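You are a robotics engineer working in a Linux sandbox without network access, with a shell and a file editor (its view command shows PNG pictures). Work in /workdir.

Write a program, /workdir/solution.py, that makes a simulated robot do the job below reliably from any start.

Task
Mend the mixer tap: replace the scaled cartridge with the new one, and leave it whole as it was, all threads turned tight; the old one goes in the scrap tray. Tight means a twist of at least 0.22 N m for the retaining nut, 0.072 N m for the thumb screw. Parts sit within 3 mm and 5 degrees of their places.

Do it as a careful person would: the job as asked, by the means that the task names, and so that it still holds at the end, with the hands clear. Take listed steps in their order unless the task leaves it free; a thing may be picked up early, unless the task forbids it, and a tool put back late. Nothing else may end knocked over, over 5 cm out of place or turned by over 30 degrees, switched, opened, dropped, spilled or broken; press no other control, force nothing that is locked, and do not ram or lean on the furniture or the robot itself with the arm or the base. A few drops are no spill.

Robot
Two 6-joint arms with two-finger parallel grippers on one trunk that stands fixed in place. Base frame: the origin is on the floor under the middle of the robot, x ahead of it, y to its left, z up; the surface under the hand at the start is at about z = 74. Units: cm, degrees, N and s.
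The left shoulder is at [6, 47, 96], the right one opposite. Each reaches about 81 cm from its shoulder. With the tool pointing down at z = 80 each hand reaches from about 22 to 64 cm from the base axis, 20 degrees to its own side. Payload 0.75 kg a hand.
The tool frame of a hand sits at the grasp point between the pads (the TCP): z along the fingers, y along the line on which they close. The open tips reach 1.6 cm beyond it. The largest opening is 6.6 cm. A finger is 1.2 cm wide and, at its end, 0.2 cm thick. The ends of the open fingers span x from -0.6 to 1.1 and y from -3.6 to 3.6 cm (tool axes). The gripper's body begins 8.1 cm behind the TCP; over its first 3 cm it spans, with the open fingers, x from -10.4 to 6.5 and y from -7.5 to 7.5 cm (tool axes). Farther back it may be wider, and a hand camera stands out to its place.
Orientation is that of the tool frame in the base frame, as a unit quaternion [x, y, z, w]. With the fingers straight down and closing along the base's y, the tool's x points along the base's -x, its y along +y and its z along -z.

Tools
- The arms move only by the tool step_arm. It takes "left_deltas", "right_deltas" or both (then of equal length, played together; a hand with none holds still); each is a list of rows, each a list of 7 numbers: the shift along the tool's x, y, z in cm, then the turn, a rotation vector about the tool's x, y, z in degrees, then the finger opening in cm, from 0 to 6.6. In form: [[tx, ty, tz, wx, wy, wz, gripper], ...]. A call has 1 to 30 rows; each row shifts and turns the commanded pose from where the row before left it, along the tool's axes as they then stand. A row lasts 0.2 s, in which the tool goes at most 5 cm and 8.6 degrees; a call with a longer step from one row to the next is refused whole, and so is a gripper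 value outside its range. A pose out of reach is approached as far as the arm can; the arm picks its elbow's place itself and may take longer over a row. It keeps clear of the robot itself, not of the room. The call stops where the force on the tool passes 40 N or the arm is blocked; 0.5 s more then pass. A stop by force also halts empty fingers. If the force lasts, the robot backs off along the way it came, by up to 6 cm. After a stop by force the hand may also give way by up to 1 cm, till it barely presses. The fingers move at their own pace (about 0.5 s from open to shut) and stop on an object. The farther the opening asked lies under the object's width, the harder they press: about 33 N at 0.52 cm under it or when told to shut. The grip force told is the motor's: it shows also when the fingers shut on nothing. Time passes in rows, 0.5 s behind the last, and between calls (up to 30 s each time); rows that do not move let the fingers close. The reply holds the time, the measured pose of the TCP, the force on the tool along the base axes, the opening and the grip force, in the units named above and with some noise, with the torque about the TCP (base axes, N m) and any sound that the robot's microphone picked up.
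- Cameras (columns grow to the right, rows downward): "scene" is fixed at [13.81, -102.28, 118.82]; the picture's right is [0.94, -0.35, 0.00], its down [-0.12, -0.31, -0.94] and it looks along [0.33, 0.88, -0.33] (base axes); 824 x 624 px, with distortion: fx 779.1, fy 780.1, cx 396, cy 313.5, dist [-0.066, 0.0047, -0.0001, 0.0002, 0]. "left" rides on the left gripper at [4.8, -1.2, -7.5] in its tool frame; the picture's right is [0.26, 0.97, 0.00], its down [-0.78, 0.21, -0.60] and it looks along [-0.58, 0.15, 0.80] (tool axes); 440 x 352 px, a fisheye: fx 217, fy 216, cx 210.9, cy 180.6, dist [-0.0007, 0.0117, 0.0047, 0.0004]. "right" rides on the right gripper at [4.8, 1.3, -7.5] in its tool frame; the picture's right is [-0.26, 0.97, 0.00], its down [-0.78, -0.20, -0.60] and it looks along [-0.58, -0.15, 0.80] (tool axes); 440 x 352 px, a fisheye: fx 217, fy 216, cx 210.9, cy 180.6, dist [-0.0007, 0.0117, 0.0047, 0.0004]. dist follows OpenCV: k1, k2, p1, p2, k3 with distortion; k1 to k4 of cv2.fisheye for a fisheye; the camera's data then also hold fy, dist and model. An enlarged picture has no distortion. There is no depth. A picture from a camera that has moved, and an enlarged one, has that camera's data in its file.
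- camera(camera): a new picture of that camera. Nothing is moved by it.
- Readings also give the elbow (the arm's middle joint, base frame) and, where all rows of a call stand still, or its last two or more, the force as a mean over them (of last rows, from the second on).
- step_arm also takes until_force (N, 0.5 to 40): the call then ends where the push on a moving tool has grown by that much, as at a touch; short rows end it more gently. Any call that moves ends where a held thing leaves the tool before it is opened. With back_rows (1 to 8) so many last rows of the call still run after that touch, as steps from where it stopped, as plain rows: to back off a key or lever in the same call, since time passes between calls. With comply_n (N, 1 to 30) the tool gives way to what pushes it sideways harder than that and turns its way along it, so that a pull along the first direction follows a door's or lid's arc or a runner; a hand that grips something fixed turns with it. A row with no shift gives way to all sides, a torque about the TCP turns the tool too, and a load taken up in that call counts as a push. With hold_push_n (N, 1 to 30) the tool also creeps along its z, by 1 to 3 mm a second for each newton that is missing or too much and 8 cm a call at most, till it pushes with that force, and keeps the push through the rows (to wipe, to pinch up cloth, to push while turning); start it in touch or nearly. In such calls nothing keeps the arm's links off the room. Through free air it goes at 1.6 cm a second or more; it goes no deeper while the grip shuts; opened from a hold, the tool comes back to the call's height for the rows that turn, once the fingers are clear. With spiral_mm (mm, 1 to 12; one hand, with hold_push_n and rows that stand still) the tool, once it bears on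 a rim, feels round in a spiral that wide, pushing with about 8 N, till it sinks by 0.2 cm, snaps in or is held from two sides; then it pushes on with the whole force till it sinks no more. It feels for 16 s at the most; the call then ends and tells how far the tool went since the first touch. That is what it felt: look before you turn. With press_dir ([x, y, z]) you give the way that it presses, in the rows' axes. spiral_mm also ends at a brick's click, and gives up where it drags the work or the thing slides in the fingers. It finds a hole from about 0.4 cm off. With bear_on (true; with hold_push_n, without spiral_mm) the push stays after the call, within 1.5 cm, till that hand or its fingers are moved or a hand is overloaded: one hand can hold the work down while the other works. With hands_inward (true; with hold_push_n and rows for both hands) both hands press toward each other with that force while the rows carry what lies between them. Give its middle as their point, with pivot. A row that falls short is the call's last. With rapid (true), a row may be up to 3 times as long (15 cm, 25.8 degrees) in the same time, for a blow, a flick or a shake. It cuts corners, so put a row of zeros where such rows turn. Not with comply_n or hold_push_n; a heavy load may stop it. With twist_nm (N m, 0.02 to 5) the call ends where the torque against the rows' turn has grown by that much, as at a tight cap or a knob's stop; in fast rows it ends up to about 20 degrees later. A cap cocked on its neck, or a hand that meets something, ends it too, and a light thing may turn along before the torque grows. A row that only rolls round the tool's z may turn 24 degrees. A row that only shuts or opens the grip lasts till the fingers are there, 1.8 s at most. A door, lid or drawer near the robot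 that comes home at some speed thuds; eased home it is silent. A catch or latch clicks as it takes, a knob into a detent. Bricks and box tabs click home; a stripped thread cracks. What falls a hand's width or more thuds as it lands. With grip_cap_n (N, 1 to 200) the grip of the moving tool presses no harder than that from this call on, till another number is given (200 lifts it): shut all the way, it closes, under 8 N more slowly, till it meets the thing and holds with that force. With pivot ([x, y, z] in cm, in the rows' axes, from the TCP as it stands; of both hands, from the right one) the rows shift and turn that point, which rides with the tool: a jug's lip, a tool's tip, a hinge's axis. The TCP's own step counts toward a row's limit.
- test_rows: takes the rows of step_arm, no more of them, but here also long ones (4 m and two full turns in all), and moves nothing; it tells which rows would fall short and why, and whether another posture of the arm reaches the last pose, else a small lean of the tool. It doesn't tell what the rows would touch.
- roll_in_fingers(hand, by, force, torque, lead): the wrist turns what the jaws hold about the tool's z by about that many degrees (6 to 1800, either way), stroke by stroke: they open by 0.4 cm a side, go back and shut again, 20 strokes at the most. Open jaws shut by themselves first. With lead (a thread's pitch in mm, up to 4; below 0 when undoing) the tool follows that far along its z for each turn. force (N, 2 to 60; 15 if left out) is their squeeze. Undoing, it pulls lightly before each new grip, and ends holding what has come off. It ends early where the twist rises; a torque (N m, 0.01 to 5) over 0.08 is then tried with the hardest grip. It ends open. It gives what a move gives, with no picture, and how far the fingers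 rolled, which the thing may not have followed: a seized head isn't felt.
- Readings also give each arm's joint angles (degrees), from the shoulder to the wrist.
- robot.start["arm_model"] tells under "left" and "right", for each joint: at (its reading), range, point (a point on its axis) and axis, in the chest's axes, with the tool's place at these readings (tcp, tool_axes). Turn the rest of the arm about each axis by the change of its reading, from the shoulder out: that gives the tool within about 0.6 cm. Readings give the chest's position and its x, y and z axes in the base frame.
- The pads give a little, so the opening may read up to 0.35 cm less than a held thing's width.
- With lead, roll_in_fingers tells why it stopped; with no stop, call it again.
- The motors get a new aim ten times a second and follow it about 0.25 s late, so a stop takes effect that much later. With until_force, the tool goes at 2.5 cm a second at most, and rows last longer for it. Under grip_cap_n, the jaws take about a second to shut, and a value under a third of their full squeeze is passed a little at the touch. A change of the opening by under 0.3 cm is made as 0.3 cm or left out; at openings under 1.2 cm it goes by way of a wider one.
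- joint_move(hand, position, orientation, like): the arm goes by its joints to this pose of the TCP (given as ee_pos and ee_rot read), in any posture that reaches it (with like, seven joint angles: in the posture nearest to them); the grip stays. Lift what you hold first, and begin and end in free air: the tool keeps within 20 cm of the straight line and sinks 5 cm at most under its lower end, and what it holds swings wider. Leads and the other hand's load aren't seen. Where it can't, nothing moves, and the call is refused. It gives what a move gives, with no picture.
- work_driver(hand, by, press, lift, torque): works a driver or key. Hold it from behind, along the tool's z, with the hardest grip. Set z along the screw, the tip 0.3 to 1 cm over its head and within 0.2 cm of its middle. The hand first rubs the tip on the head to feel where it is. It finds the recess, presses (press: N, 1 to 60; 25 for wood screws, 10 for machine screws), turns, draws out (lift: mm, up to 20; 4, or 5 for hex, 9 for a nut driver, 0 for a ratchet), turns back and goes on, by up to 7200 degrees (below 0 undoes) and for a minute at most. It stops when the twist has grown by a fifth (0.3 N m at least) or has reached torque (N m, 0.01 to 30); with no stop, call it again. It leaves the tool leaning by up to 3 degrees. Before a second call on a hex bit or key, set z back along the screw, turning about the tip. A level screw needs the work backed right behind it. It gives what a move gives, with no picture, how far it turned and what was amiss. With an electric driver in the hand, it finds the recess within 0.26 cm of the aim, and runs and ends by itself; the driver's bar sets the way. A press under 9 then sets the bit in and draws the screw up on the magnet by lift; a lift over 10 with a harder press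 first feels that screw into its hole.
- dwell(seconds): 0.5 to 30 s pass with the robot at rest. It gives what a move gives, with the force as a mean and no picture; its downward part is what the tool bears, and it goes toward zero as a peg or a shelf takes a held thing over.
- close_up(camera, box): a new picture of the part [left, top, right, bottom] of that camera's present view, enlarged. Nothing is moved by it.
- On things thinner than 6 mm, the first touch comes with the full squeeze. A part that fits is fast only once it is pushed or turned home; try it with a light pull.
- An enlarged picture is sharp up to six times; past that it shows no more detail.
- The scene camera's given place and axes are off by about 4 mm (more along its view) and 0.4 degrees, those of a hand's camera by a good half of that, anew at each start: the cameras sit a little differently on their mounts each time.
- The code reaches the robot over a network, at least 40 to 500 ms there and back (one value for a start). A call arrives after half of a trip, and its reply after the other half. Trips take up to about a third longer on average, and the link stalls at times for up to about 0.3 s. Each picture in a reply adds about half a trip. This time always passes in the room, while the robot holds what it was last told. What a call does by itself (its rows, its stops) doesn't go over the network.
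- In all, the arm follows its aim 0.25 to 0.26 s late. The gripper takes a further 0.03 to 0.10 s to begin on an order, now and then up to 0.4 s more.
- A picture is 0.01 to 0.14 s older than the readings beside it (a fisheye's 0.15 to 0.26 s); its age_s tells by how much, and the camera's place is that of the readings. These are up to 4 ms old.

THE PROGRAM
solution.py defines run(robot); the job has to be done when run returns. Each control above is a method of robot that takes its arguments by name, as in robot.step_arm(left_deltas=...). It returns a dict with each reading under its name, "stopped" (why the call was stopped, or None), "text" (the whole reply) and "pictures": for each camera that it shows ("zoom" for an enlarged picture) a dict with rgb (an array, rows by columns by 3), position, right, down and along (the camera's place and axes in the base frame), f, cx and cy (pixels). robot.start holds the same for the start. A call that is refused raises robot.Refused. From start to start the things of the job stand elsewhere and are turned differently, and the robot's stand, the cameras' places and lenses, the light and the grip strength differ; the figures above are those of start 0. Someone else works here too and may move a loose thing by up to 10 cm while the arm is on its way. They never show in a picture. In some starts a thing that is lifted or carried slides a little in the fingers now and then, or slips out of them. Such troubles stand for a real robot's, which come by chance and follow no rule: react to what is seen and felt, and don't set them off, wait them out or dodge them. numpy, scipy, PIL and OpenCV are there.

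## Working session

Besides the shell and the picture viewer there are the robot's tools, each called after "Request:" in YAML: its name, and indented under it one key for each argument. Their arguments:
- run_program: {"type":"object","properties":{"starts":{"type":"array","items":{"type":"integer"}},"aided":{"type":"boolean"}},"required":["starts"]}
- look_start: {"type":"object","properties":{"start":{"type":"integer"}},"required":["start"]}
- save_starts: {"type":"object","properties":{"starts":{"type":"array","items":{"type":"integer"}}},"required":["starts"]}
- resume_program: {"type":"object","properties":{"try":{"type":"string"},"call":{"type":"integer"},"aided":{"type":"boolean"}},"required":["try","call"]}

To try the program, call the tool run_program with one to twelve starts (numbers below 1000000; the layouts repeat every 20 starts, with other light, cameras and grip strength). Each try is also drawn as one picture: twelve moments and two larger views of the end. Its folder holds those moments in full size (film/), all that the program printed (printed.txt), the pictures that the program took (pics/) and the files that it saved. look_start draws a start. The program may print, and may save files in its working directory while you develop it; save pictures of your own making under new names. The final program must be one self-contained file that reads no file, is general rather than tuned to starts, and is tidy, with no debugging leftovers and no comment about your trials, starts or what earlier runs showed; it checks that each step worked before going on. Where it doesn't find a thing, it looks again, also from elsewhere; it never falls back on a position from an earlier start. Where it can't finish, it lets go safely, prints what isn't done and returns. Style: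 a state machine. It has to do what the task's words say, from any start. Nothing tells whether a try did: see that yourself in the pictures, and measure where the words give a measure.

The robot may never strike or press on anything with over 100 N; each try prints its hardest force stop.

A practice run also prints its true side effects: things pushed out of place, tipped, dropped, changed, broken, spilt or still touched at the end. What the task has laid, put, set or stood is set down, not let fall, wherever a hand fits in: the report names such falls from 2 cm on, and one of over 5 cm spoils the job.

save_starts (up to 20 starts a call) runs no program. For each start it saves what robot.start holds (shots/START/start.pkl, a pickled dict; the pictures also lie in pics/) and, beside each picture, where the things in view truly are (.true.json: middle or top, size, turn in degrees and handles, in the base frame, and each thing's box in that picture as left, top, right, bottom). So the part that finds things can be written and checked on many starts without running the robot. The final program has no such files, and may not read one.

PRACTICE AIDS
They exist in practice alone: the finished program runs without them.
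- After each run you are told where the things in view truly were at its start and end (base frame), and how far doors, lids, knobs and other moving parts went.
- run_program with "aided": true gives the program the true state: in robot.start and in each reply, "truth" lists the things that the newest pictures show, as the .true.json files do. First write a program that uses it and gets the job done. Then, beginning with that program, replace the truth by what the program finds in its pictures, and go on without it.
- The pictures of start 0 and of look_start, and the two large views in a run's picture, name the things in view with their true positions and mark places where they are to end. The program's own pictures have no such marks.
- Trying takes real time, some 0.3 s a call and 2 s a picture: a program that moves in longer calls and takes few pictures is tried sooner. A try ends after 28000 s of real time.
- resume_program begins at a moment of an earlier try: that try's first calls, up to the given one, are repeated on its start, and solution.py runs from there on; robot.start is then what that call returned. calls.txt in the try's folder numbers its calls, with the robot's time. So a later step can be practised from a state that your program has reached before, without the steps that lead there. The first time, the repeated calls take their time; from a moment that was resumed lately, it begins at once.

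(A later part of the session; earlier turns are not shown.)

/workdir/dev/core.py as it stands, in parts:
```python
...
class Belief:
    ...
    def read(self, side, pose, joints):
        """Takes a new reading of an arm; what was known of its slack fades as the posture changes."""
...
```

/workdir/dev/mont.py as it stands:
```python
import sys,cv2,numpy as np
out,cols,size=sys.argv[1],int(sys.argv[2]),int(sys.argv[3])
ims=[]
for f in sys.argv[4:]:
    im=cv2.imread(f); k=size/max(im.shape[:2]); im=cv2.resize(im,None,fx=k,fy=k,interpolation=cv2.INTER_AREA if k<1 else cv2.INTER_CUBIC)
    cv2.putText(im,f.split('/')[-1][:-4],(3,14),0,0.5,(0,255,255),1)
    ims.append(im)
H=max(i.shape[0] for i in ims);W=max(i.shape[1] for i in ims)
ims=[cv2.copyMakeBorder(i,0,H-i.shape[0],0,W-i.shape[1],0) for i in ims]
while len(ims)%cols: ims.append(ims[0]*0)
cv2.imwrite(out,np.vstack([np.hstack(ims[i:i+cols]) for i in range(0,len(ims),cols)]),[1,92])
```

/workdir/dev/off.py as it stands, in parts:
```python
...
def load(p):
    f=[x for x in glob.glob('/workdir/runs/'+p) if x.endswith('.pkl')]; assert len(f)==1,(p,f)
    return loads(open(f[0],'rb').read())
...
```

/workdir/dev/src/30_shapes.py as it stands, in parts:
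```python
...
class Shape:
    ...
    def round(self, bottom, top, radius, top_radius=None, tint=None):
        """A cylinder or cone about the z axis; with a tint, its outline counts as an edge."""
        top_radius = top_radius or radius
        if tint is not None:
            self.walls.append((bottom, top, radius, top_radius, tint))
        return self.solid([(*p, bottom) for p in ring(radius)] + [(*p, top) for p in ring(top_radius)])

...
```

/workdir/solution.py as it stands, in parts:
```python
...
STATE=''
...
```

View /tmp/m.jpg

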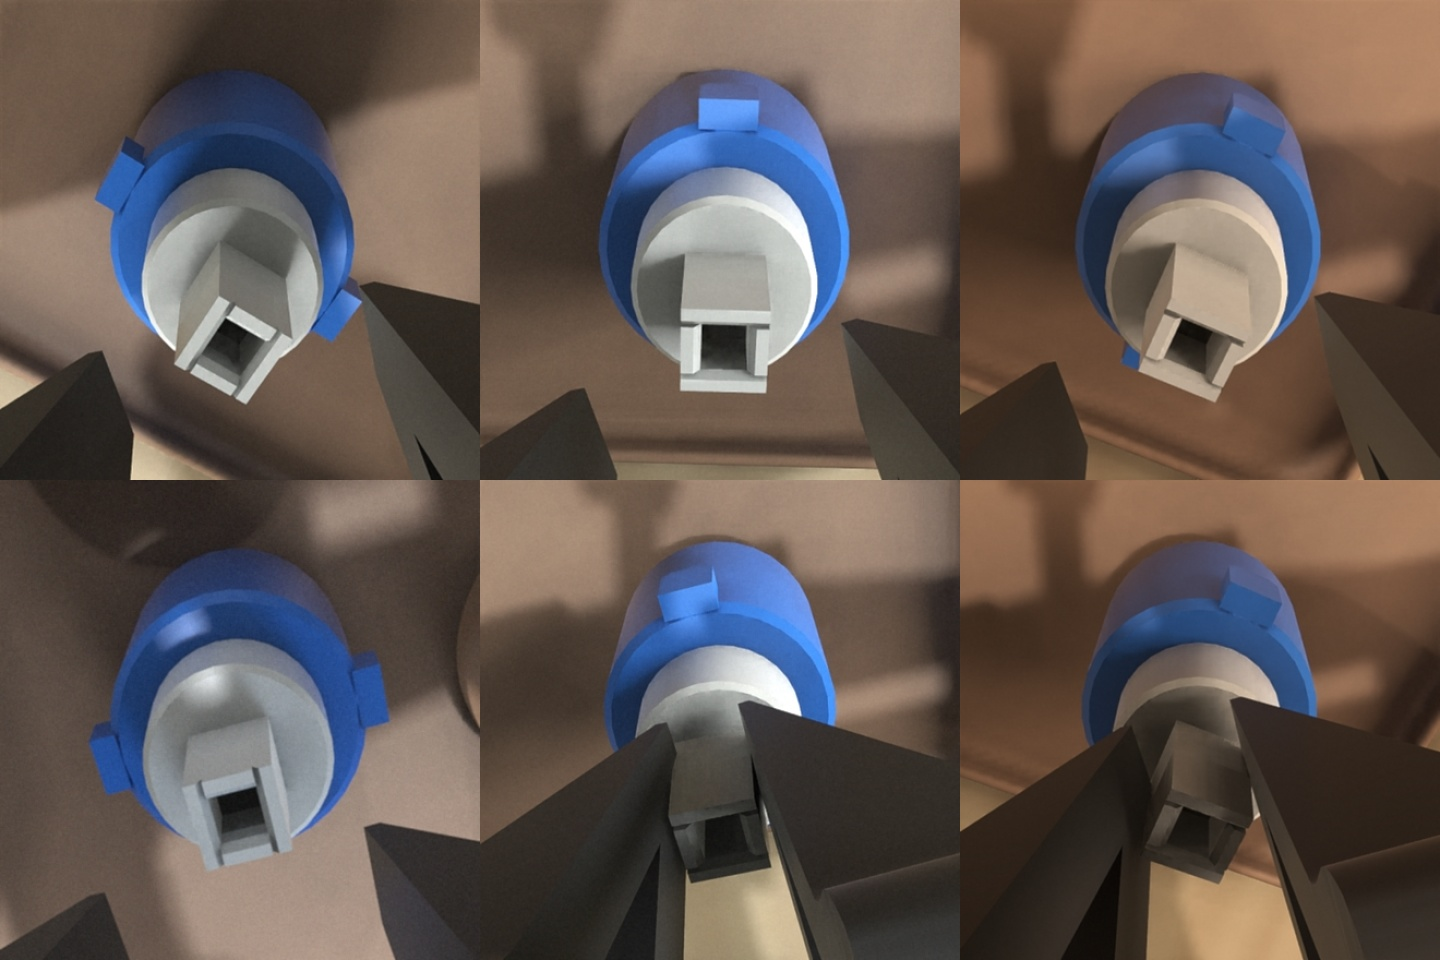

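```bash
cd /workdir; ls shots/0 shots/0/pics; python3 - <<'E'
import json,glob
for s in range(20):
    T={}
    for f in glob.glob(f'shots/{s}/**/*.true.json',recursive=True):
        d=json.load(open(f))
        d=d if isinstance(d,list) else d.get('things',d)
        for t in d: T[t['name']]=t
    if s==0: print(T.keys()); print(T['mixer body'])
    print(s,*[(n[:6],T[n].get('centre',T[n].get('middle')),T[n].get('yaw')) for n in ('mixer body','screw cover','scrap tray','brown parts tray') if n in T])
E
```

```text
shots/0:
pics
start.pkl

shots/0/pics:
000_left.json
000_left.png
000_left.true.json
000_right.json
000_right.png
000_right.true.json
000_scene.json
000_scene.png
000_scene.true.json
dict_keys(['mixer body', 'new cartridge', 'mixer lever', 'dome shroud', 'screw cover', 'scrap', 'scrap tray', 'brown parts tray'])
{'name': 'mixer body', 'centre': [39.0, -11.0, 80.7], 'size': [16.0, 18.9, 13.4], 'yaw': -146.0, 'tilt': 0, 'foot_top_z': [74.0, 87.4], 'box': [39, 43, 149, 137]}
0 ('mixer ', [39.0, -11.0, 80.7], -146.0) ('screw ', [40.1, -12.6, 92.2], -146.0) ('scrap ', [42.9, 16.4, 75.5], -79.0) ('brown ', [47.2, -48.1, 74.8], -88.0)
1 ('mixer ', [40.0, -13.9, 80.7], -102.0) ('screw ', [41.9, -14.3, 92.2], -102.0) ('scrap ', [35.3, 8.7, 75.5], -87.0)
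2 ('mixer ', [37.7, 0.2, 80.7], -95.0) ('screw ', [39.6, 0.0, 92.2], -95.0) ('scrap ', [39.2, 26.3, 75.5], -111.0)
3 ('mixer ', [41.6, -12.6, 80.7], -159.0) ('screw ', [42.3, -14.4, 92.2], -159.0) ('scrap ', [45.0, 18.3, 75.5], -62.0) ('brown ', [44.9, -46.1, 74.8], -87.0)
4 ('mixer ', [37.9, -12.7, 80.7], -132.0) ('screw ', [39.4, -14.0, 92.2], -132.0) ('scrap ', [35.8, 18.0, 75.5], -105.0) ('brown ', [37.5, -49.1, 74.8], -94.0)
5 ('mixer ', [42.7, -7.4, 80.7], -175.0) ('screw ', [42.9, -9.4, 92.2], -175.0) ('scrap ', [36.2, 16.2, 75.5], -87.0) ('brown ', [38.3, -49.7, 74.8], -100.0)
6 ('mixer ', [37.5, -9.4, 80.7], -142.0) ('screw ', [38.7, -10.9, 92.2], -142.0) ('scrap ', [34.4, 20.6, 75.5], -94.0)
7 ('mixer ', [44.1, -7.9, 80.7], -153.0) ('screw ', [44.9, -9.7, 92.2], -153.0) ('scrap ', [36.3, 25.1, 75.5], -100.0) ('brown ', [37.1, -37.9, 74.8], -98.0)
8 ('mixer ', [37.8, -6.8, 80.7], -124.0) ('screw ', [39.4, -7.9, 92.2], -124.0) ('scrap ', [35.2, 20.2, 75.5], -80.0) ('brown ', [41.8, -46.1, 74.8], -86.0)
9 ('mixer ', [37.3, -11.9, 80.7], -160.0) ('screw ', [38.0, -13.7, 92.2], -160.0) ('scrap ', [38.2, 26.3, 75.5], -73.0) ('brown ', [43.9, -42.7, 74.8], -91.0)
10 ('mixer ', [35.1, -4.1, 80.7], -118.0) ('screw ', [36.8, -5.1, 92.2], -118.0) ('scrap ', [40.2, 20.1, 75.5], -75.0) ('brown ', [45.0, -42.7, 74.8], -93.0)
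11 ('mixer ', [38.2, -19.8, 80.7], -88.0) ('screw ', [40.2, -19.7, 92.2], -88.0) ('scrap ', [39.0, 17.9, 75.5], -74.0) ('brown ', [43.9, -50.0, 74.8], -99.0)
12 ('mixer ', [34.5, -15.4, 80.7], -158.0) ('screw ', [35.3, -17.2, 92.2], -158.0) ('scrap ', [37.7, 20.2, 75.5], -71.0) ('brown ', [37.8, -45.5, 74.8], -75.0)
13 ('mixer ', [37.5, 0.1, 80.7], -161.0) ('screw ', [38.2, -1.8, 92.2], -161.0) ('scrap ', [39.7, 27.8, 75.5], -111.0) ('brown ', [45.2, -39.1, 74.8], -79.0)
14 ('mixer ', [33.5, 2.2, 80.7], -136.0) ('screw ', [34.8, 0.8, 92.2], -136.0) ('scrap ', [37.7, 30.1, 75.5], -106.0) ('brown ', [39.8, -29.2, 74.8], -101.0)
15 ('mixer ', [32.8, -17.8, 80.7], -102.0) ('screw ', [34.7, -18.2, 92.2], -102.0) ('scrap ', [35.8, 16.8, 75.5], -102.0)
16 ('mixer ', [36.8, -11.6, 80.7], -140.0) ('screw ', [38.1, -13.1, 92.2], -140.0) ('scrap ', [33.4, 22.9, 75.5], -73.0)
17 ('mixer ', [38.8, -13.3, 80.7], -115.0) ('screw ', [40.6, -14.1, 92.2], -115.0) ('scrap ', [40.5, 22.2, 75.5], -59.0) ('brown ', [45.7, -41.7, 74.8], -82.0)
18 ('mixer ', [39.1, -14.3, 80.7], -110.0) ('screw ', [40.9, -15.0, 92.2], -110.0) ('scrap ', [35.6, 20.2, 75.5], -90.0) ('brown ', [40.4, -48.7, 74.8], -86.0)
19 ('mixer ', [41.5, -8.7, 80.7], -157.0) ('screw ', [42.2, -10.5, 92.2], -157.0) ('scrap ', [37.0, 17.6, 75.5], -128.0) ('brown ', [39.0, -42.7, 74.8], -98.0)
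```

```bash
cd /workdir; ls runs/019_start2 | grep -v "pkl\|jpg\|bin"; python3 dev/mont.py /tmp/m.jpg 3 480 runs/019_start6/{291_holder,338_holder,342_holder,344_nut,350_nut,359_holder}.jpg
```

```text
calls.txt
calls_log.txt
film
film.png
log.txt
pics
printed.txt
solution.py
```

View /tmp/m.jpg

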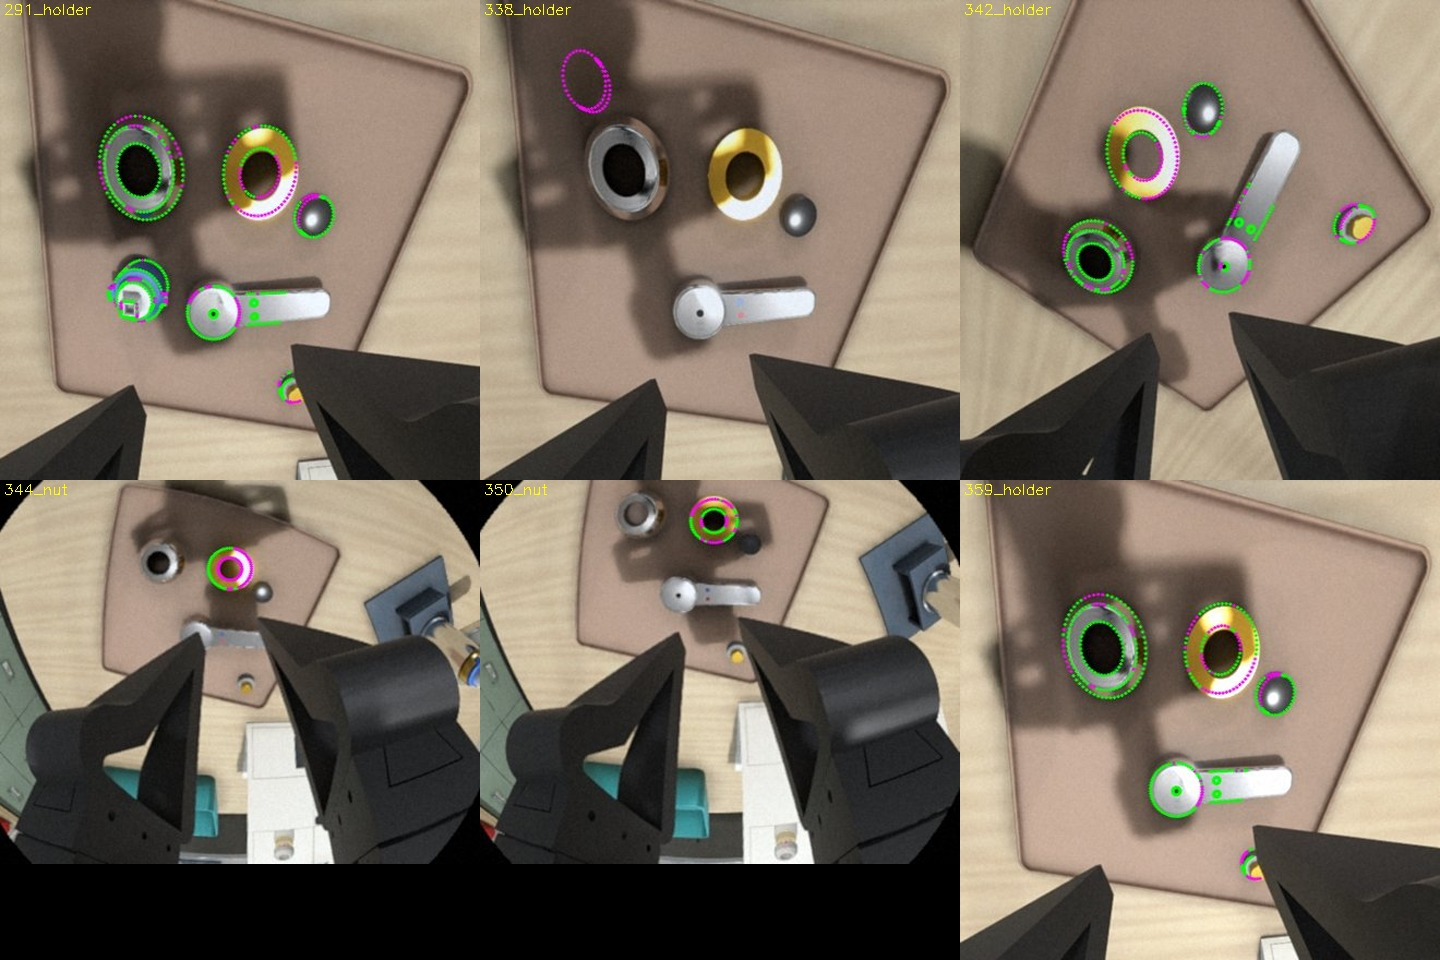

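```bash
cd /workdir; python3 - <<'E'
import re,glob,collections
for s in (1,2,3,5,6,7,8,9,10,11,13,14):
    L=open(f'runs/019_start{s}/log.txt').read().split('\n'); out=[]; cur=None
    for l in L:
        m=re.match(r'\[(\d+) (\d+)s\] mount right (\w+) (\w+)',l)
        if m: cur=[m[3],int(m[2]),0]; continue
        if cur:
            if ' settle ' in l: cur[2]+=1
            if '== STATE' in l: out.append(f"{cur[0]}:{cur[2]}({int(re.match(r'.(\d+) (\d+)s',l)[2])-cur[1]}s)"); cur=None
    print(s,*out)
print()
L=open('runs/019_start7/log.txt').read().split('\n')
print(*[l[:60] for l in L if '== STATE' in l],sep='\n')
E
cat dev/exp1.py | tail -30; tail -20 runs/019_start7/printed.txt
```

```text
1 screw:1(38s) new:1(35s) nut:1(31s) dome:1(27s) dome:1(23s) dome:1(23s) lever:1(32s)
2 screw:1(34s)
3 screw:1(37s) new:11(269s) new:11(262s) new:11(278s)
5 screw:1(32s) new:11(254s) new:11(283s) new:11(194s) new:11(255s)
6 screw:1(35s) new:1(35s) nut:1(26s) dome:3(44s) dome:4(68s) lever:1(35s)
7 screw:1(45s) new:1(38s) nut:1(41s) dome:1(24s) dome:1(19s) dome:4(61s) dome:3(68s) lever:3(60s)
8 screw:1(37s) new:1(36s) nut:1(28s) dome:6(115s) lever:4(72s)
9 screw:1(37s) new:1(35s)
10 screw:1(35s)
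11 screw:1(38s) new:1(32s) nut:1(38s) dome:1(25s) dome:1(36s) lever:1(38s)
13 screw:1(40s)
14 screw:1(48s)

[0 0s] == STATE survey ['old', 'nut', 'dome', 'lever', 'scre
[3 13s] == STATE calibrate ['old', 'nut', 'dome', 'lever', '
[16 50s] == STATE survey_trays ['old', 'nut', 'dome', 'lever
[22 65s] == STATE resume ['old', 'nut', 'dome', 'lever', 'sc
[22 65s] == STATE take_off ['old', 'nut', 'dome', 'lever', '
[43 108s] == STATE recover ['old', 'nut', 'dome', 'lever', '
[49 116s] == STATE resume ['old', 'nut', 'dome', 'lever', 's
[49 116s] == STATE take_off ['old', 'nut', 'dome', 'lever', 
[63 133s] == STATE put_aside ['old', 'nut', 'dome', 'lever',
[79 157s] == STATE take_off ['old', 'nut', 'dome', 'lever', 
[124 241s] == STATE put_aside ['old', 'nut', 'dome', 'lever'
[154 286s] == STATE take_off ['old', 'nut', 'dome', 'lever']
[168 307s] == STATE put_aside ['old', 'nut', 'dome'] 09:21:0
[183 331s] == STATE take_off ['old', 'nut', 'dome'] 09:21:39
[197 354s] == STATE put_aside ['old', 'nut'] 09:22:07
[212 378s] == STATE take_off ['old', 'nut'] 09:22:39
[245 441s] == STATE put_aside ['old'] 09:23:53
[260 472s] == STATE take_off ['old'] 09:24:41
[274 494s] == STATE hand_over [] 09:25:11
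[287 516s] == STATE take_over [] 09:25:53
[303 546s] == STATE scrap [] 09:26:36
[318 571s] == STATE fetch [] 09:27:12
[333 592s] == STATE fit [] 09:27:37
[361 630s] == STATE fasten ['new'] 09:28:35
[364 633s] == STATE fetch ['new'] 09:28:40
[378 654s] == STATE fit ['new'] 09:29:06
[406 695s] == STATE fasten ['new', 'nut'] 09:30:12
[445 769s] == STATE fetch ['new', 'nut'] 09:31:49
[460 791s] == STATE fit ['new', 'nut'] 09:32:22
[475 815s] == STATE recover ['new', 'nut'] 09:33:03
[481 824s] == STATE resume ['new', 'nut'] 09:33:14
[481 824s] == STATE fit ['new', 'nut'] 09:33:14
[496 843s] == STATE recover ['new', 'nut'] 09:33:59
[507 858s] == STATE resume ['new', 'nut'] 09:34:23
[507 858s] == STATE fit ['new', 'nut'] 09:34:24
[556 919s] == STATE recover ['new', 'nut'] 09:36:19
[565 932s] == STATE resume ['new', 'nut'] 09:36:34
[565 932s] == STATE fit ['new', 'nut'] 09:36:34
[621 1000s] == STATE fasten ['new', 'nut', 'dome'] 09:38:22
[632 1013s] == STATE fetch ['new', 'nut', 'dome'] 09:38:46
[642 1030s] == STATE fit ['new', 'nut', 'dome'] 09:39:09
[688 1090s] == STATE fasten ['new', 'nut', 'dome', 'lever'] 
[691 1094s] == STATE fetch ['new', 'nut', 'dome', 'lever'] 0
[700 1109s] == STATE fit ['new', 'nut', 'dome', 'lever'] 09:
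            state = job.attempt(state)
    except Exception as e:
        say('EXC', traceback.format_exc()); print('EXC at', L.n, repr(e))
    print('end', L.n, job.cell.stack); say('== END')
_sb = Setback.__init__
def _sb1(s, *a): _sb(s, *a); say('!! SETBACK', *a, '| truth', {k: (t['centre'], t['yaw'], t['tilt']) for k, t in L.truth.items() if 'centre' in t and 'tilt' in t})
Setback.__init__ = _sb1
_send0 = Arm.send
def _send1(s, rows, **k):
    _send0(s, rows, **k)
    if 'heard' in s.text or s.stopped: say('  **', s.side, status(s))
    elif len(rows) == 3 and rows[0][5] and not np.any(rows[1]): say('  probe', status(s))
Arm.send = _send1
Job.PATIENCE = 4
def begin(robot):
    global L, J
    L = Link(robot); L.out = open('log.txt', 'w')
    if STATE:
        L.n, tr, J, name = loads(open(STATE, 'rb').read(), L); L.truth = {**tr, **L.truth}; return getattr(J, name)
    J = Job(L); return J.survey
def run(robot):
    state = begin(robot); drive(J, state)
_t0 = Cell.tighten
def _t1(s, arm, name):
    r = _t0(s, arm, name)
    if r and name == 'screw':
        say('strip test')
        for k in range(14): arm.send([[0, 0, 0, 0, 0, 4.0], np.zeros(6), np.zeros(6)])
    return r
Cell.tighten = _t1
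take_off: the cover does not come off
fit: the dome does not go on
fit: the dome does not go on
fit: the dome does not go on
EXC at 700 TypeError("'float' object is not iterable")
end 700 ['new', 'nut', 'dome', 'lever']
```

```bash
cd /workdir; python3 - <<'E'
import re,glob,collections
import numpy as np
exec(open('/workdir/dev/off.py').read())
st=collections.defaultdict(list)
for s in (1,2,3,5,6,7,8,9,10,11,13,14):
    cache={}
    for l in open(f'runs/019_start{s}/log.txt'):
        m=re.match(r'\[(\d+) (\d+)s\]    fit (\w+) (OK|FAIL) n (\d+) share ([\d. ]+) sur ([\d.]+) \[(.*)\]',l)
        if not m: continue
        n=int(m[1]); name=m[3]
        if n not in cache:
            try: d=load(f'019_start{s}/{n:03d}.pkl'); cache={n:d['belief'].parent}
            except AssertionError: continue
        par=cache[n].get(name)
        ctx='hand' if par in('right','left') else 'tap' if par=='tap' else 'free'
        sh=[float(x) for x in m[6].split()]; tw=np.array([float(x) for x in m[8].split()])
        st[name,ctx].append((s,n,m[4]=='OK',int(m[5]),max(sh),tw))
        if ctx=='hand' and (m[4]=='FAIL' or np.abs(tw[:3]).max()>0.2 or np.abs(tw[3:5]).max()>2): print(s,l.strip()[:130])
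for k,v in sorted(st.items()):
    ok=[x for x in v if x[2]]
    if ok: print(k,len(v),'ok',len(ok),'share pct',np.percentile([x[4] for x in ok],[5,25,50]).round(2),'mean z %.2f'%np.mean([x[5][2] for x in ok]))
E
```

```text
1 [157 276s]    fit dome FAIL n 140 share 0.51 0.53 sur 1.0 [-0.01 -0.03  0.06  0.05  0.03  0.03]
1 [273 458s]    fit old OK n 172 share 0.75 0.75 sur 4.6 [-0.04  0.28  0.19  0.33  0.26  0.78]
1 [449 701s]    fit dome OK n 136 share 0.31 0.55 sur 1.5 [-0.   -0.09  0.02 -7.41  0.21  0.02]
1 [474 735s]    fit dome OK n 132 share 0.24 0.69 sur 2.5 [ -0.    -0.03   0.1  -11.62   1.01  -0.3 ]
2 [38 102s]    fit cover OK n 44 share 0.77 0.93 sur 0.7 [ 0.01  0.03 -0.02  3.08 -0.39 -0.  ]
2 [103 210s]    fit screw OK n 36 share 0.27 0.67 sur 2.6 [ 0.    0.03  1.17  0.31  1.09 -0.02]
2 [167 312s]    fit dome OK n 133 share 0.63 0.80 sur 0.9 [-0.03 -0.05 -0.33 -1.76  0.21 -0.14]
2 [187 340s]    fit dome FAIL n 134 share 0.23 0.36 sur 3.2 [-0.04 -0.05  0.64 -4.76 -3.09 -0.47]
2 [190 347s]    fit dome FAIL n 142 share 0.19 0.31 sur 2.1 [-0.08  0.05 -0.16  6.12 -0.32 -0.57]
2 [207 369s]    fit dome FAIL n 134 share 0.21 0.36 sur 3.3 [-0.03 -0.04  0.63 -4.8  -3.36 -0.43]
2 [210 375s]    fit dome FAIL n 144 share 0.18 0.34 sur 2.4 [-0.1   0.06  0.09  8.16  0.4  -0.63]
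2 [227 398s]    fit dome FAIL n 136 share 0.20 0.32 sur 3.3 [-0.02 -0.01  0.61 -5.55 -3.32 -0.38]
2 [230 404s]    fit dome FAIL n 140 share 0.21 0.28 sur 1.9 [-0.07 -0.03 -0.24  3.05 -0.5  -0.55]
5 [103 203s]    fit screw OK n 36 share 0.69 0.61 sur 2.7 [ 0.03  0.03  0.3   0.05 -0.37  0.04]
5 [169 303s]    fit dome OK n 138 share 0.73 0.73 sur 4.6 [-0.01  0.   -0.21 -0.79 -0.05 -0.02]
5 [172 309s]    fit dome OK n 136 share 0.62 0.74 sur 0.8 [ 0.01 -0.07 -0.26 -2.33 -0.04  0.03]
5 [215 390s]    fit nut OK n 94 share 0.22 0.83 sur 1.9 [-0.16 -0.05 -0.49 -2.79  6.26 -0.02]
5 [277 482s]    fit old OK n 185 share 0.36 0.89 sur 1.5 [-0.03 -0.08 -0.67 -1.12  0.32  0.27]
5 [545 786s]    fit new OK n 150 share 0.26 0.81 sur 2.0 [ 0.17  0.21  0.02 -0.43 -1.81  0.98]
5 [1003 1288s]    fit new OK n 162 share 0.21 0.64 sur 2.4 [  0.01  -0.76  -0.29 -10.14  -0.26   0.2 ]
6 [503 831s]    fit dome FAIL n 134 share 0.18 0.32 sur 2.6 [ 0.09  0.02 -0.51 -4.11  2.81 -0.02]
6 [507 835s]    fit dome FAIL n 133 share 0.18 0.29 sur 3.5 [-0.25 -0.08 -1.37 -2.1   3.02 -0.01]
7 [483 826s]    fit dome FAIL n 137 share 0.25 0.27 sur 0.6 [-0.01 -0.01  0.02  0.09 -0.04 -0.  ]
7 [487 831s]    fit dome FAIL n 133 share 0.18 0.29 sur 3.7 [-0.07 -0.32 -1.25 -2.55 -0.38 -0.17]
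7 [509 861s]    fit dome FAIL n 137 share 0.22 0.24 sur 1.6 [ 0.01 -0.01 -0.04  0.09 -0.    0.  ]
7 [513 866s]    fit dome FAIL n 137 share 0.24 0.26 sur 1.5 [ 0.02 -0.   -0.04 -0.04  0.21 -0.  ]
7 [567 934s]    fit dome FAIL n 133 share 0.19 0.25 sur 4.1 [ 0.05 -0.24 -1.61 -5.59 -1.54  0.03]
7 [571 939s]    fit dome FAIL n 141 share 0.21 0.30 sur 4.0 [-0.05 -0.25 -1.61  0.78  0.24 -0.08]
8 [95 193s]    fit screw FAIL n 36 share 0.53 0.53 sur 0.7 [-0.03  0.02  0.04 -0.14 -0.13 -0.07]
8 [136 251s]    fit lever OK n 135 share 0.59 0.65 sur 1.9 [ 0.1   0.16 -0.12  2.33 -0.29 -1.79]
8 [138 256s]    fit lever OK n 135 share 0.66 0.70 sur 1.1 [ 0.04 -0.15  0.02 -2.86 -0.94  0.06]
8 [565 864s]    fit lever OK n 135 share 0.51 0.65 sur 1.9 [ 0.08  0.18 -0.23  1.73 -0.68 -0.09]
9 [34 94s]    fit cover OK n 43 share 0.77 0.84 sur 0.8 [ 0.01  0.08 -0.12 -2.16  0.04 -0.02]
9 [36 99s]    fit cover OK n 46 share 0.77 0.91 sur 0.7 [ 0.01  0.05 -0.05  3.33 -0.41  0.02]
9 [221 408s]    fit nut OK n 97 share 0.22 0.73 sur 1.0 [ 0.02  0.01  0.4  -0.69  0.62 -0.03]
10 [133 252s]    fit lever OK n 135 share 0.60 0.69 sur 1.4 [ 0.05 -0.15  0.02 -3.24 -1.54  0.35]
11 [36 100s]    fit cover OK n 49 share 0.69 0.80 sur 0.8 [0.01 0.1  0.18 2.32 0.06 0.03]
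11 [132 276s]    fit lever OK n 135 share 0.58 0.73 sur 1.8 [ 0.1   0.14 -0.16  2.02 -0.97  2.06]
11 [398 760s]    fit dome FAIL n 136 share 0.29 0.49 sur 1.9 [ 0.01 -0.18  0.01 -9.25 -0.25  0.01]
11 [402 765s]    fit dome FAIL n 135 share 0.24 0.54 sur 1.9 [ 0.02 -0.17 -0.01 -9.08 -0.63  0.02]
11 [421 792s]    fit dome FAIL n 138 share 0.18 0.23 sur 2.2 [-0.06  0.11 -0.72  4.25  0.94 -0.05]
11 [425 797s]    fit dome FAIL n 138 share 0.19 0.17 sur 1.8 [-0.01  0.04 -0.07 -0.18 -0.26 -0.03]
14 [141 282s]    fit lever OK n 135 share 0.56 0.63 sur 2.2 [-0.09 -0.23  0.21 -4.11  1.23 -2.98]
('cover', 'free') 61 ok 48 share pct [0.63 0.7  0.76] mean z 0.01
('cover', 'hand') 36 ok 36 share pct [0.79 0.84 0.89] mean z -0.00
('cover', 'tap') 123 ok 123 share pct [0.82 0.86 0.9 ] mean z -0.04
('dome', 'free') 40 ok 30 share pct [0.63 0.68 0.74] mean z 0.12
('dome', 'hand') 70 ok 51 share pct [0.64 0.68 0.75] mean z 0.01
('dome', 'tap') 39 ok 35 share pct [0.66 0.74 0.81] mean z 0.12
('holder', 'free') 96 ok 42 share pct [0.61 0.81 0.88] mean z -0.02
('left', 'free') 13 ok 13 share pct [0.86 0.93 0.96] mean z 0.02
('lever', 'free') 99 ok 67 share pct [0.33 0.63 0.78] mean z -0.04
('lever', 'hand') 50 ok 50 share pct [0.61 0.65 0.7 ] mean z -0.06
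('lever', 'tap') 150 ok 146 share pct [0.59 0.64 0.67] mean z -0.02
('neck', 'tap') 51 ok 50 share pct [0.68 0.78 0.84] mean z 0.16
('new', 'free') 106 ok 76 share pct [0.66 0.72 0.8 ] mean z -0.01
('new', 'hand') 38 ok 38 share pct [0.63 0.7  0.76] mean z -0.01
('new', 'tap') 26 ok 19 share pct [0.76 0.78 0.83] mean z -0.07
('nut', 'free') 72 ok 21 share pct [0.78 0.81 0.87] mean z 0.18
('nut', 'hand') 55 ok 55 share pct [0.66 0.72 0.74] mean z 0.00
('nut', 'tap') 53 ok 53 share pct [0.64 0.8  0.83] mean z 0.15
('old', 'free') 126 ok 35 share pct [0.61 0.79 0.81] mean z -0.08
('old', 'hand') 38 ok 38 share pct [0.74 0.77 0.84] mean z -0.01
('old', 'tap') 24 ok 24 share pct [0.77 0.83 0.85] mean z -0.07
('plate', 'free') 36 ok 13 share pct [0.62 0.8  0.9 ] mean z 0.10
('right', 'free') 48 ok 48 share pct [0.9  0.98 1.  ] mean z -0.02
('scrap', 'free') 44 ok 22 share pct [0.73 1.   1.  ] mean z 0.02
('screw', 'free') 58 ok 57 share pct [0.6  0.7  0.77] mean z 0.04
('screw', 'hand') 41 ok 40 share pct [0.65 0.7  0.74] mean z 0.06
('screw', 'tap') 24 ok 24 share pct [0.64 0.7  0.78] mean z 0.04
('tap', 'free') 217 ok 212 share pct [0.7  0.97 0.99] mean z 0.02
('tray', 'free') 99 ok 86 share pct [0.57 0.87 0.92] mean z -0.76
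```

```bash
cd /workdir; grep -h "truth nut\|truth dome\|truth screw\|truth lever\|truth cover" runs/019_start1/log.txt | cut -c1-140 | awk '!s[$4 $8 $9]++' | head -24; python3 dev/mont.py /tmp/m.jpg 4 380 runs/019_start8/095_screw.jpg runs/019_start2/103_screw.jpg runs/019_start5/103_screw.jpg $(ls runs/019_start1/*_screw.jpg | head -1)  runs/019_start1/157_dome.jpg runs/019_start5/172_dome.jpg runs/019_start8/136_lever.jpg runs/019_start14/141_lever.jpg $(ls runs/019_start11/*_nut.jpg | sed -n '1p;2p;5p;9p')
```

```text
[6 24s]    truth cover [41.9, -14.3, 92.2] [91.5, 92.9] yaw -102.0 tilt 0 | belief [ 41.79 -13.47  91.5 ] yaw -100 tilt 0.1
[34 89s]    truth cover [41.6, -14.3, 94.2] [93.5, 94.9] yaw -102.0 tilt 0 | belief [ 41.47 -13.6   93.47] yaw -100 tilt 1.2
[36 94s]    truth cover [40.8, -56.2, 90.8] [90.0, 91.6] yaw 179.0 tilt 2 | belief [ 41.1  -55.71  90.03] yaw -179 tilt 0.5
[39 99s]    truth cover [37.1, -50.4, 77.7] [77.0, 78.5] yaw 179.0 tilt 1 | belief [ 37.37 -49.88  76.94] yaw -179 tilt 0.4
[49 110s]    truth cover [36.9, -50.3, 75.1] [74.4, 75.8] yaw 179.0 tilt 0 | belief [ 37.05 -49.75  74.4 ] yaw -179 tilt 0.0
[52 116s]    truth screw [41.9, -14.3, 91.5] [90.5, 92.4] yaw -102.0 tilt 0 | belief [ 41.67 -13.63  91.51] yaw -100 tilt 0.1
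[91 182s]    truth screw [41.7, -14.4, 93.8] [92.9, 94.8] yaw 35.0 tilt 0 | belief [ 41.57 -13.66  93.97] yaw -100 tilt 0.5
[94 195s]    truth screw [48.6, -49.7, 79.2] [78.2, 80.2] yaw 96.0 tilt 1 | belief [ 48.77 -49.    79.37] yaw -39 tilt 1.4
[98 198s]    truth screw [48.5, -46.7, 78.1] [77.1, 79.0] yaw 98.0 tilt 0 | belief [ 48.81 -45.8   78.21] yaw -39 tilt 0.3
[119 220s]    truth screw [49.1, -46.8, 75.6] [74.7, 76.6] yaw 96.0 tilt 0 | belief [ 49.37 -45.98  75.79] yaw -40 tilt 1.4
[122 225s]    truth lever [38.6, -13.6, 90.6] [88.9, 92.2] yaw -102.0 tilt 2 | belief [ 41.44 -13.38  89.19] yaw -102 tilt 0.2
[133 240s]    truth lever [38.4, -13.8, 93.7] [92.0, 95.4] yaw -102.0 tilt 2 | belief [ 41.23 -13.42  92.36] yaw -101 tilt 0.7
[135 245s]    truth lever [40.7, -52.7, 91.6] [90.0, 93.1] yaw 180.0 tilt 1 | belief [ 41.2  -55.35  90.28] yaw -179 tilt 2.4
[138 250s]    truth lever [42.4, -52.5, 78.1] [76.4, 79.8] yaw 180.0 tilt 3 | belief [ 42.72 -55.17  76.78] yaw -179 tilt 0.7
[147 260s]    truth lever [42.6, -52.7, 75.9] [74.4, 77.3] yaw 180.0 tilt 0 | belief [ 42.92 -55.37  74.4 ] yaw -178 tilt 0.0
[150 266s]    truth dome [41.9, -14.3, 87.8] [86.4, 89.1] yaw -102.0 tilt 0 | belief [ 41.42 -13.35  86.41] yaw -101 tilt 0.1
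[157 276s]    truth dome [41.7, -14.5, 90.6] [89.2, 91.9] yaw -102.0 tilt 0 | belief [ 41.21 -13.5   89.23] yaw -101 tilt 0.5
[159 281s]    truth dome [40.8, -56.3, 91.6] [90.2, 93.0] yaw 179.0 tilt 1 | belief [ 41.29 -55.6   90.55] yaw -180 tilt 1.0
[162 287s]    truth dome [37.0, -61.9, 77.8] [76.4, 79.2] yaw 179.0 tilt 1 | belief [ 37.45 -61.37  76.65] yaw 180 tilt 0.5
[170 297s]    truth dome [36.9, -62.2, 75.7] [74.4, 77.1] yaw 179.0 tilt 0 | belief [ 37.41 -61.69  74.41] yaw -180 tilt 0.0
[173 303s]    truth nut [41.9, -14.3, 87.3] [86.5, 88.1] yaw -102.0 tilt 0 | belief [ 41.5  -13.28  86.55] yaw -101 tilt 0.0
[208 358s]    truth nut [41.9, -14.4, 90.2] [89.4, 91.0] yaw 101.0 tilt 1 | belief [ 41.55 -13.35  89.42] yaw -101 tilt 0.2
[211 371s]    truth nut [41.1, -56.0, 90.4] [89.5, 91.2] yaw 164.0 tilt 1 | belief [ 41.59 -55.27  89.87] yaw -38 tilt 1.2
[214 377s]    truth nut [34.6, -55.0, 77.3] [76.5, 78.1] yaw 163.0 tilt 0 | belief [ 35.1  -54.39  76.69] yaw -39 tilt 0.2
```

View /tmp/m.jpg

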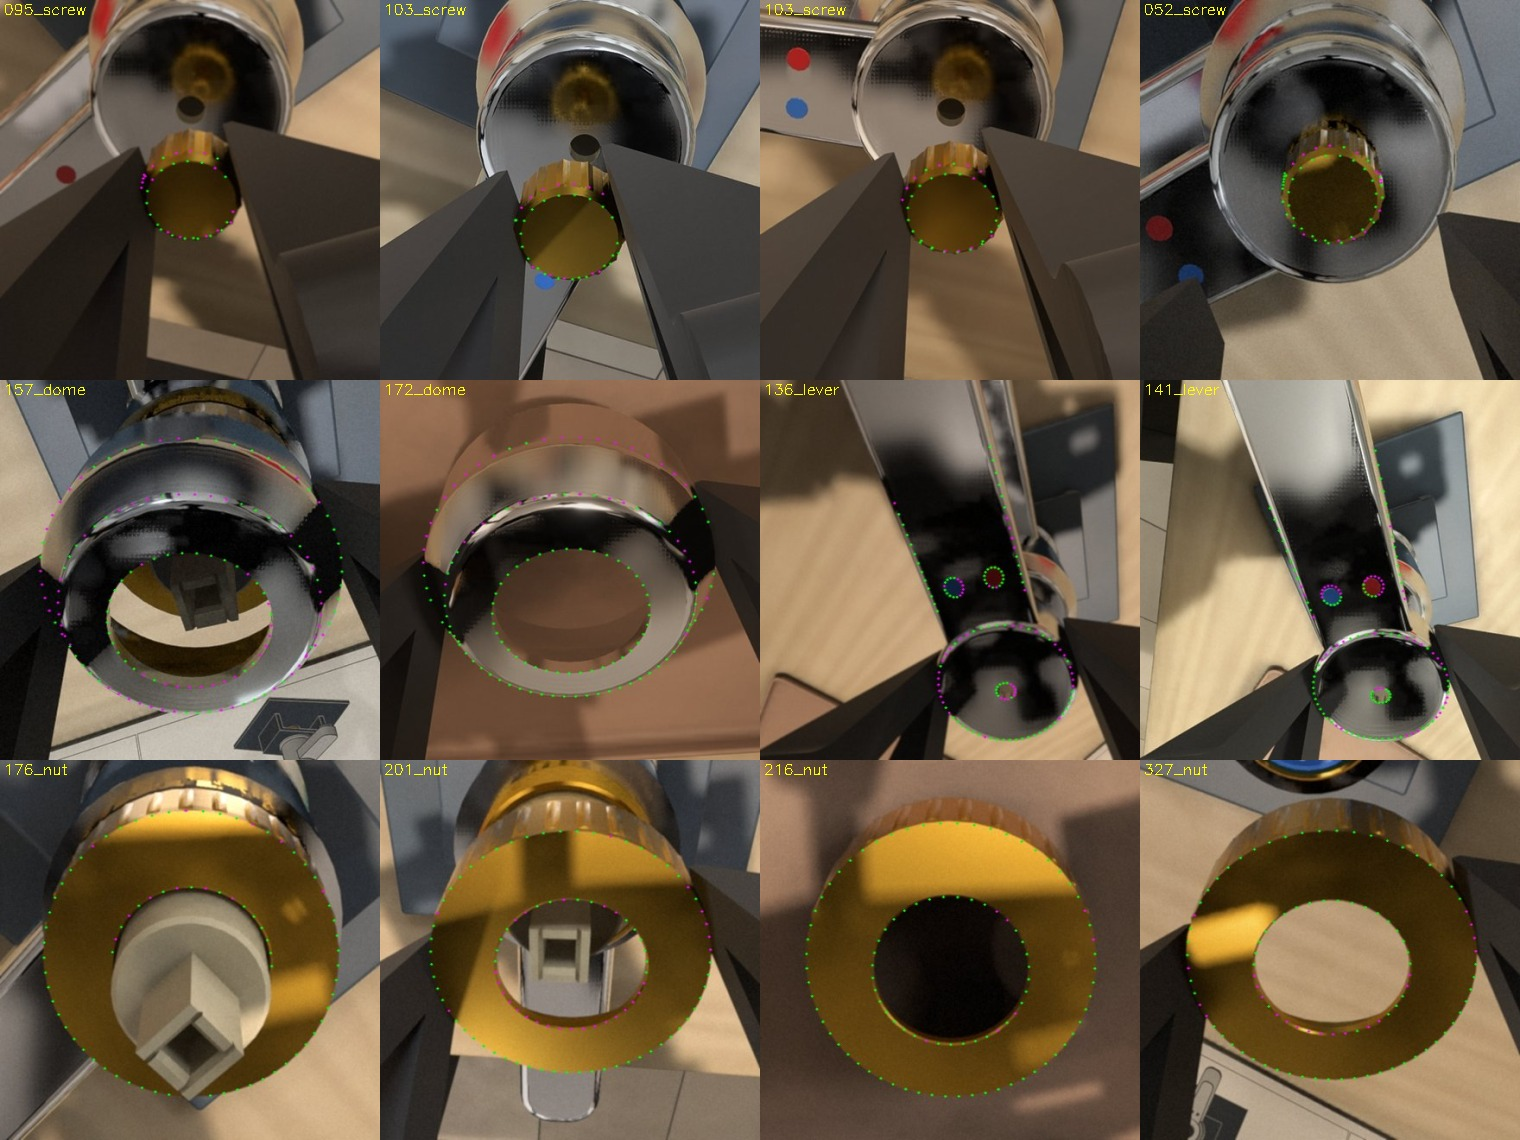

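```bash
cd /workdir; awk '/approach right screw/{f=1} f{print} /STATE take_off \[.old., .nut., .dome., .lever.\]/{if(f)exit}' runs/019_start2/log.txt | cut -c1-160; awk '/approach right dome/{f=1} f{print} /STATE take_off \[.old., .nut.\]/{if(f)exit}' runs/019_start9/log.txt | cut -c1-160 | head -60
```

```text
[51 120s] approach right screw -100.13
[53 126s]    fit tap OK n 137 share 0.99 sur 2.4 [ 0.03 -0.01  0.27 -0.13  0.03  0.03]
[53 126s]    fit screw OK n 53 share 0.85 sur 1.2 [0.05 0.   0.   0.09 0.12 0.  ]
[53 126s]    fit lever OK n 89 share 0.70 sur 1.3 [ 0.   -0.03 -0.02  0.12  0.03 -0.  ]
[54 126s]    fit screw OK n 53 share 0.70 sur 1.5 [-0.    0.01  0.09  0.05 -0.03 -0.  ]
[54 126s]    truth screw [39.6, 0.0, 91.5] [90.5, 92.4] yaw -95.0 tilt 0 | belief [40.35 -0.04 91.52] yaw -96 tilt 0.0
[62 137s]   settle 1.6 0.07 -> [-0.05 -0.11  0.11 -0.26  0.47  0.06]
[63 138s]   close_on right screw -> p[40.36 -0.14 93.05] F[ 6.8 10.4  8.5] Tz -0.01 q6 152.1 w 1.43 29.0  
[63 138s] unscrew right screw
[64 141s]   roll -314.09 -> p[40.29 -0.12 93.13] F[-0.9 -0.9  2.4] Tz -0.03 q6 -161.5 w 1.43 28.9  
[66 146s]   roll 323.66 -> p[40.13 -0.09 92.98] F[-6.1 -8.9 -0.8] Tz -0.04 q6 161.5 w 3.02 0.1  
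[69 149s]   settle 1.6 0.07 3 -> [ 0.1   0.11 -0.25 -0.36  1.36  0.59]
[70 150s]   close_on right screw 200 -> p[40.37  0.02 93.7 ] F[-4.3 -4.7 -5.9] Tz -0.04 q6 162.0 w 1.43 29.0  
[71 154s]   roll -323.97 -> p[40.43 -0.   93.78] F[3.  5.1 0.2] Tz -0.01 q6 -161.5 w 1.43 28.3  
[73 159s]   roll 323.88 -> p[40.45  0.01 94.1 ] F[-1.8 -2.3 -2.5] Tz -0.02 q6 161.2 w 3.02 0.1  
[76 162s]   settle 1.6 0.07 3 -> [ 0.07  0.01 -0.03 -0.52  0.41  0.7 ]
[77 163s]   close_on right screw 200 -> p[40.39  0.04 93.4 ] F[5.1 7.9 8.1] Tz 0.01 q6 162.1 w 1.4 28.9  
[78 167s]   roll -324.1 -> p[40.41 -0.02 93.47] F[2.8 2.3 4.8] Tz 0.01 q6 -161.9 w 1.43 29.2  
[80 171s]   roll 323.97 -> p[40.31  0.06 93.38] F[-1.  -0.2  0.9] Tz -0.01 q6 161.5 w 3.02 0.1  
[83 175s]   settle 1.6 0.07 3 -> [-0.05 -0.02  0.05 -0.57  0.66  0.31]
[84 176s]   close_on right screw 200 -> p[40.35 -0.01 93.69] F[-7.  -8.3  0.4] Tz 0.01 q6 161.7 w 1.43 29.1  
[85 179s]   roll -323.74 -> p[40.37 -0.04 93.73] F[3.1 5.2 8.2] Tz -0.04 q6 -161.3 w 1.43 28.8  
[87 184s]   roll 323.38 -> p[40.48 -0.22 93.4 ] F[2.4 3.5 0.3] Tz -0.01 q6 161.1 w 3.02 0.1  
[90 188s]   settle 1.6 0.07 3 -> [ 0.02  0.04  0.19 -0.39  0.78 -0.03]
[91 189s]   close_on right screw 200 -> p[40.36 -0.02 93.52] F[ -8.2 -10.1  -8.9] Tz -0.01 q6 161.3 w 1.4 29.1  
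[92 192s]   roll -323.32 -> p[40.51  0.01 94.03] F[-0.9 -2.9 -2.1] Tz 0.03 q6 -161.9 w 1.43 28.8  
[94 197s]   roll 323.88 -> p[40.56  0.02 94.44] F[-3.7 -4.7 -1.9] Tz -0.04 q6 161.3 w 3.02 0.0  
[97 201s]   settle 1.6 0.07 3 -> [ 0.06  0.01  0.11 -0.35  0.95  0.53]
[98 202s]   close_on right screw 200 -> p[40.35  0.   93.79] F[-0.9 -1.9 -3.6] Tz 0.02 q6 162.0 w 1.4 28.9  
[99 205s]   roll -324.01 -> p[40.3   0.07 94.66] F[-3.6 -6.3 -2.5] Tz 0.02 q6 -161.4 w 1.43 29.2  
[101 208s]   creep 0.5 6 -> True p[40.39  0.2  95.26] F[3.5 4.6 2.3] Tz 0.02 q6 -161.7 w 1.43 29.1  
[103 210s]    fit screw OK n 36 share 0.27 0.67 sur 2.6 [ 0.    0.03  1.17  0.31  1.09 -0.02]
[103 210s]    truth screw [39.6, 0.2, 94.1] [93.1, 95.1] yaw 39.0 tilt 2 | belief [40.39  0.18 94.19] yaw -95 tilt 2.5
[103 210s]   lift right screw 1.7 -> [-0.05  0.01  1.65] [ 0.02  0.   -1.  ]
[103 210s] == STATE put_aside ['old', 'nut', 'dome', 'lever'] 09:17:52
[103 210s] mount right screw holder 1.3 -90 0.0
[106 223s]    fit screw OK n 36 share 0.78 0.78 sur 0.2 [0.   0.   0.01 0.1  0.06 0.  ]
[106 223s]    truth screw [52.7, -34.3, 79.0] [78.1, 80.0] yaw 95.0 tilt 2 | belief [ 52.92 -34.47  79.18] yaw -39 tilt 1.8
[107 223s]    fit holder OK n 66 share 0.89 0.89 sur 1.2 [ 0.07 -0.01 -0.1  -0.16  0.11  0.01]
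[108 223s]    fit holder OK n 66 share 0.91 sur 0.6 [ 0.   -0.   -0.03 -0.14  0.05  0.  ]
[110 227s]    fit screw OK n 36 share 0.81 0.81 sur 0.1 [0.   0.   0.   0.03 0.03 0.  ]
[110 227s]    truth screw [52.5, -31.5, 77.9] [77.0, 78.9] yaw 95.0 tilt 0 | belief [ 52.86 -31.58  78.11] yaw -39 tilt 0.2
[113 231s]   settle 2.64 0.04 -> [-0.02  0.    0.01  0.52 -0.47  0.31]
[119 237s]   creep -1.09 5 2.64 -> True p[ 53.02 -31.39  77.5 ] F[-3.8 -1.4  4. ] Tz -0.01 q6 105.8 w 1.43 29.1  
[122 241s]   creep -0.67 5 -> False p[ 53.05 -31.38  77.49] F[-7.5 -1.6  5.9] Tz -0.01 q6 105.8 w 1.43 28.6  
[125 244s]    fit screw OK n 53 share 0.66 0.66 sur 0.9 [-0.01  0.01 -0.    0.33 -0.42  0.04]
[125 244s]    truth screw [52.7, -31.3, 75.6] [74.7, 76.6] yaw 95.0 tilt 0 | belief [ 53.03 -31.42  75.84] yaw -40 tilt 0.9
[125 244s] == STATE take_off ['old', 'nut', 'dome', 'lever'] 09:18:45
[145 273s] approach right dome -71.33
[147 279s]    fit tap OK n 135 share 0.97 0.97 sur 2.6 [-0.02  0.03  0.23 -0.09 -0.17 -0.06]
[147 279s]    fit dome OK n 152 share 0.93 sur 2.6 [ 0.   -0.06  0.16  0.46 -0.13  0.  ]
[148 279s]    fit dome OK n 152 share 0.86 sur 1.9 [-0.01 -0.03  0.09  0.43 -0.13  0.  ]
[148 279s]    truth dome [38.0, -13.7, 87.8] [86.4, 89.1] yaw -160.0 tilt 0 | belief [ 38.35 -14.17  86.44] yaw -161 tilt 0.3
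[150 284s]   settle 1.6 0.07 -> [ 0.04 -0.03  0.08 -0.02  0.11 -0.01]
[151 286s]   close_on right dome -> p[ 38.31 -14.15  88.24] F[ 0.5 -0.1  5.8] Tz 0.07 q6 116.3 w 5.12 33.3  
[153 288s]   ** right p[ 38.27 -14.19  88.26] F[ 4.3  3.1 -3. ] Tz -0.01 q6 116.3 w 5.12 33.0  heard: pop
[155 290s]   creep 0.5 15 -> True p[ 38.26 -14.21  88.82] F[ 6.3  6.9 -2.7] Tz -0.02 q6 116.4 w 5.12 32.7  
[157 293s]    fit dome OK n 140 share 0.81 0.80 sur 0.8 [-0.02 -0.01  0.03  0.02 -0.04 -0.  ]
[157 293s]    truth dome [37.9, -14.0, 90.6] [89.2, 91.9] yaw -160.0 tilt 0 | belief [ 38.21 -14.4   89.25] yaw -161 tilt 0.3
[157 293s]   lift right dome 2.4 -> [-0.04  0.01  1.78] [ 0.01  0.   -1.  ]
[157 293s] == STATE put_aside ['old', 'nut'] 09:21:25
[159 297s]    fit dome OK n 141 share 0.82 0.80 sur 0.6 [-0.01  0.01  0.01  0.14  0.04 -0.  ]
[159 297s]    truth dome [44.1, -42.9, 91.7] [90.3, 93.1] yaw -178.0 tilt 1 | belief [ 43.87 -43.36  90.45] yaw -180 tilt 0.3
[160 297s]    fit tray OK n 85 share 0.88 0.89 sur 1.0 [ 0.05  0.06 -0.84  0.24 -0.01 -0.11]
[160 297s]    fit cover OK n 71 share 0.72 0.70 sur 3.0 [-0.13 -0.25  0.04 -0.19 -0.08  0.02]
[160 297s]    fit screw OK n 53 share 0.83 0.83 sur 1.5 [ 0.03 -0.07  0.01  0.06  0.06  0.01]
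[160 297s]    fit new FAIL n 0 share 0.00 0.00 sur 0.0 [0. 0. 0. 0. 0. 0.]
[160 297s]    fit lever FAIL n 0 share 0.00 0.00 sur 0.0 [0. 0. 0. 0. 0. 0.]
[160 297s] set_down right dome
[161 304s]   ** right p[ 48.09 -43.59  78.63] F[ 2.  -0.3  1.9] Tz 0.05 q6 93.5 w 0.0 19.5 stopped in row 8 (right hand): the held thing left the tool; the comm
[161 304s] !! SETBACK the dome left the fingers | truth {'mixer body': ([37.3, -11.9, 80.7], -160.0, 0), 'new cartridge': ([51.8, -50.8, 77.7], -91.0, 0), 'mixe
[161 304s] == STATE recover ['old', 'nut'] 09:21:41
[166 310s]   creep 0.6 10 -> True p[ 48.05 -43.69  79.22] F[ 8.  -0.2 -4.1] Tz 0.05 q6 93.1 w 1.61 0.3  
[168 313s] == STATE resume ['old', 'nut'] 09:21:48
[168 313s] == STATE take_off ['old', 'nut'] 09:21:48
```

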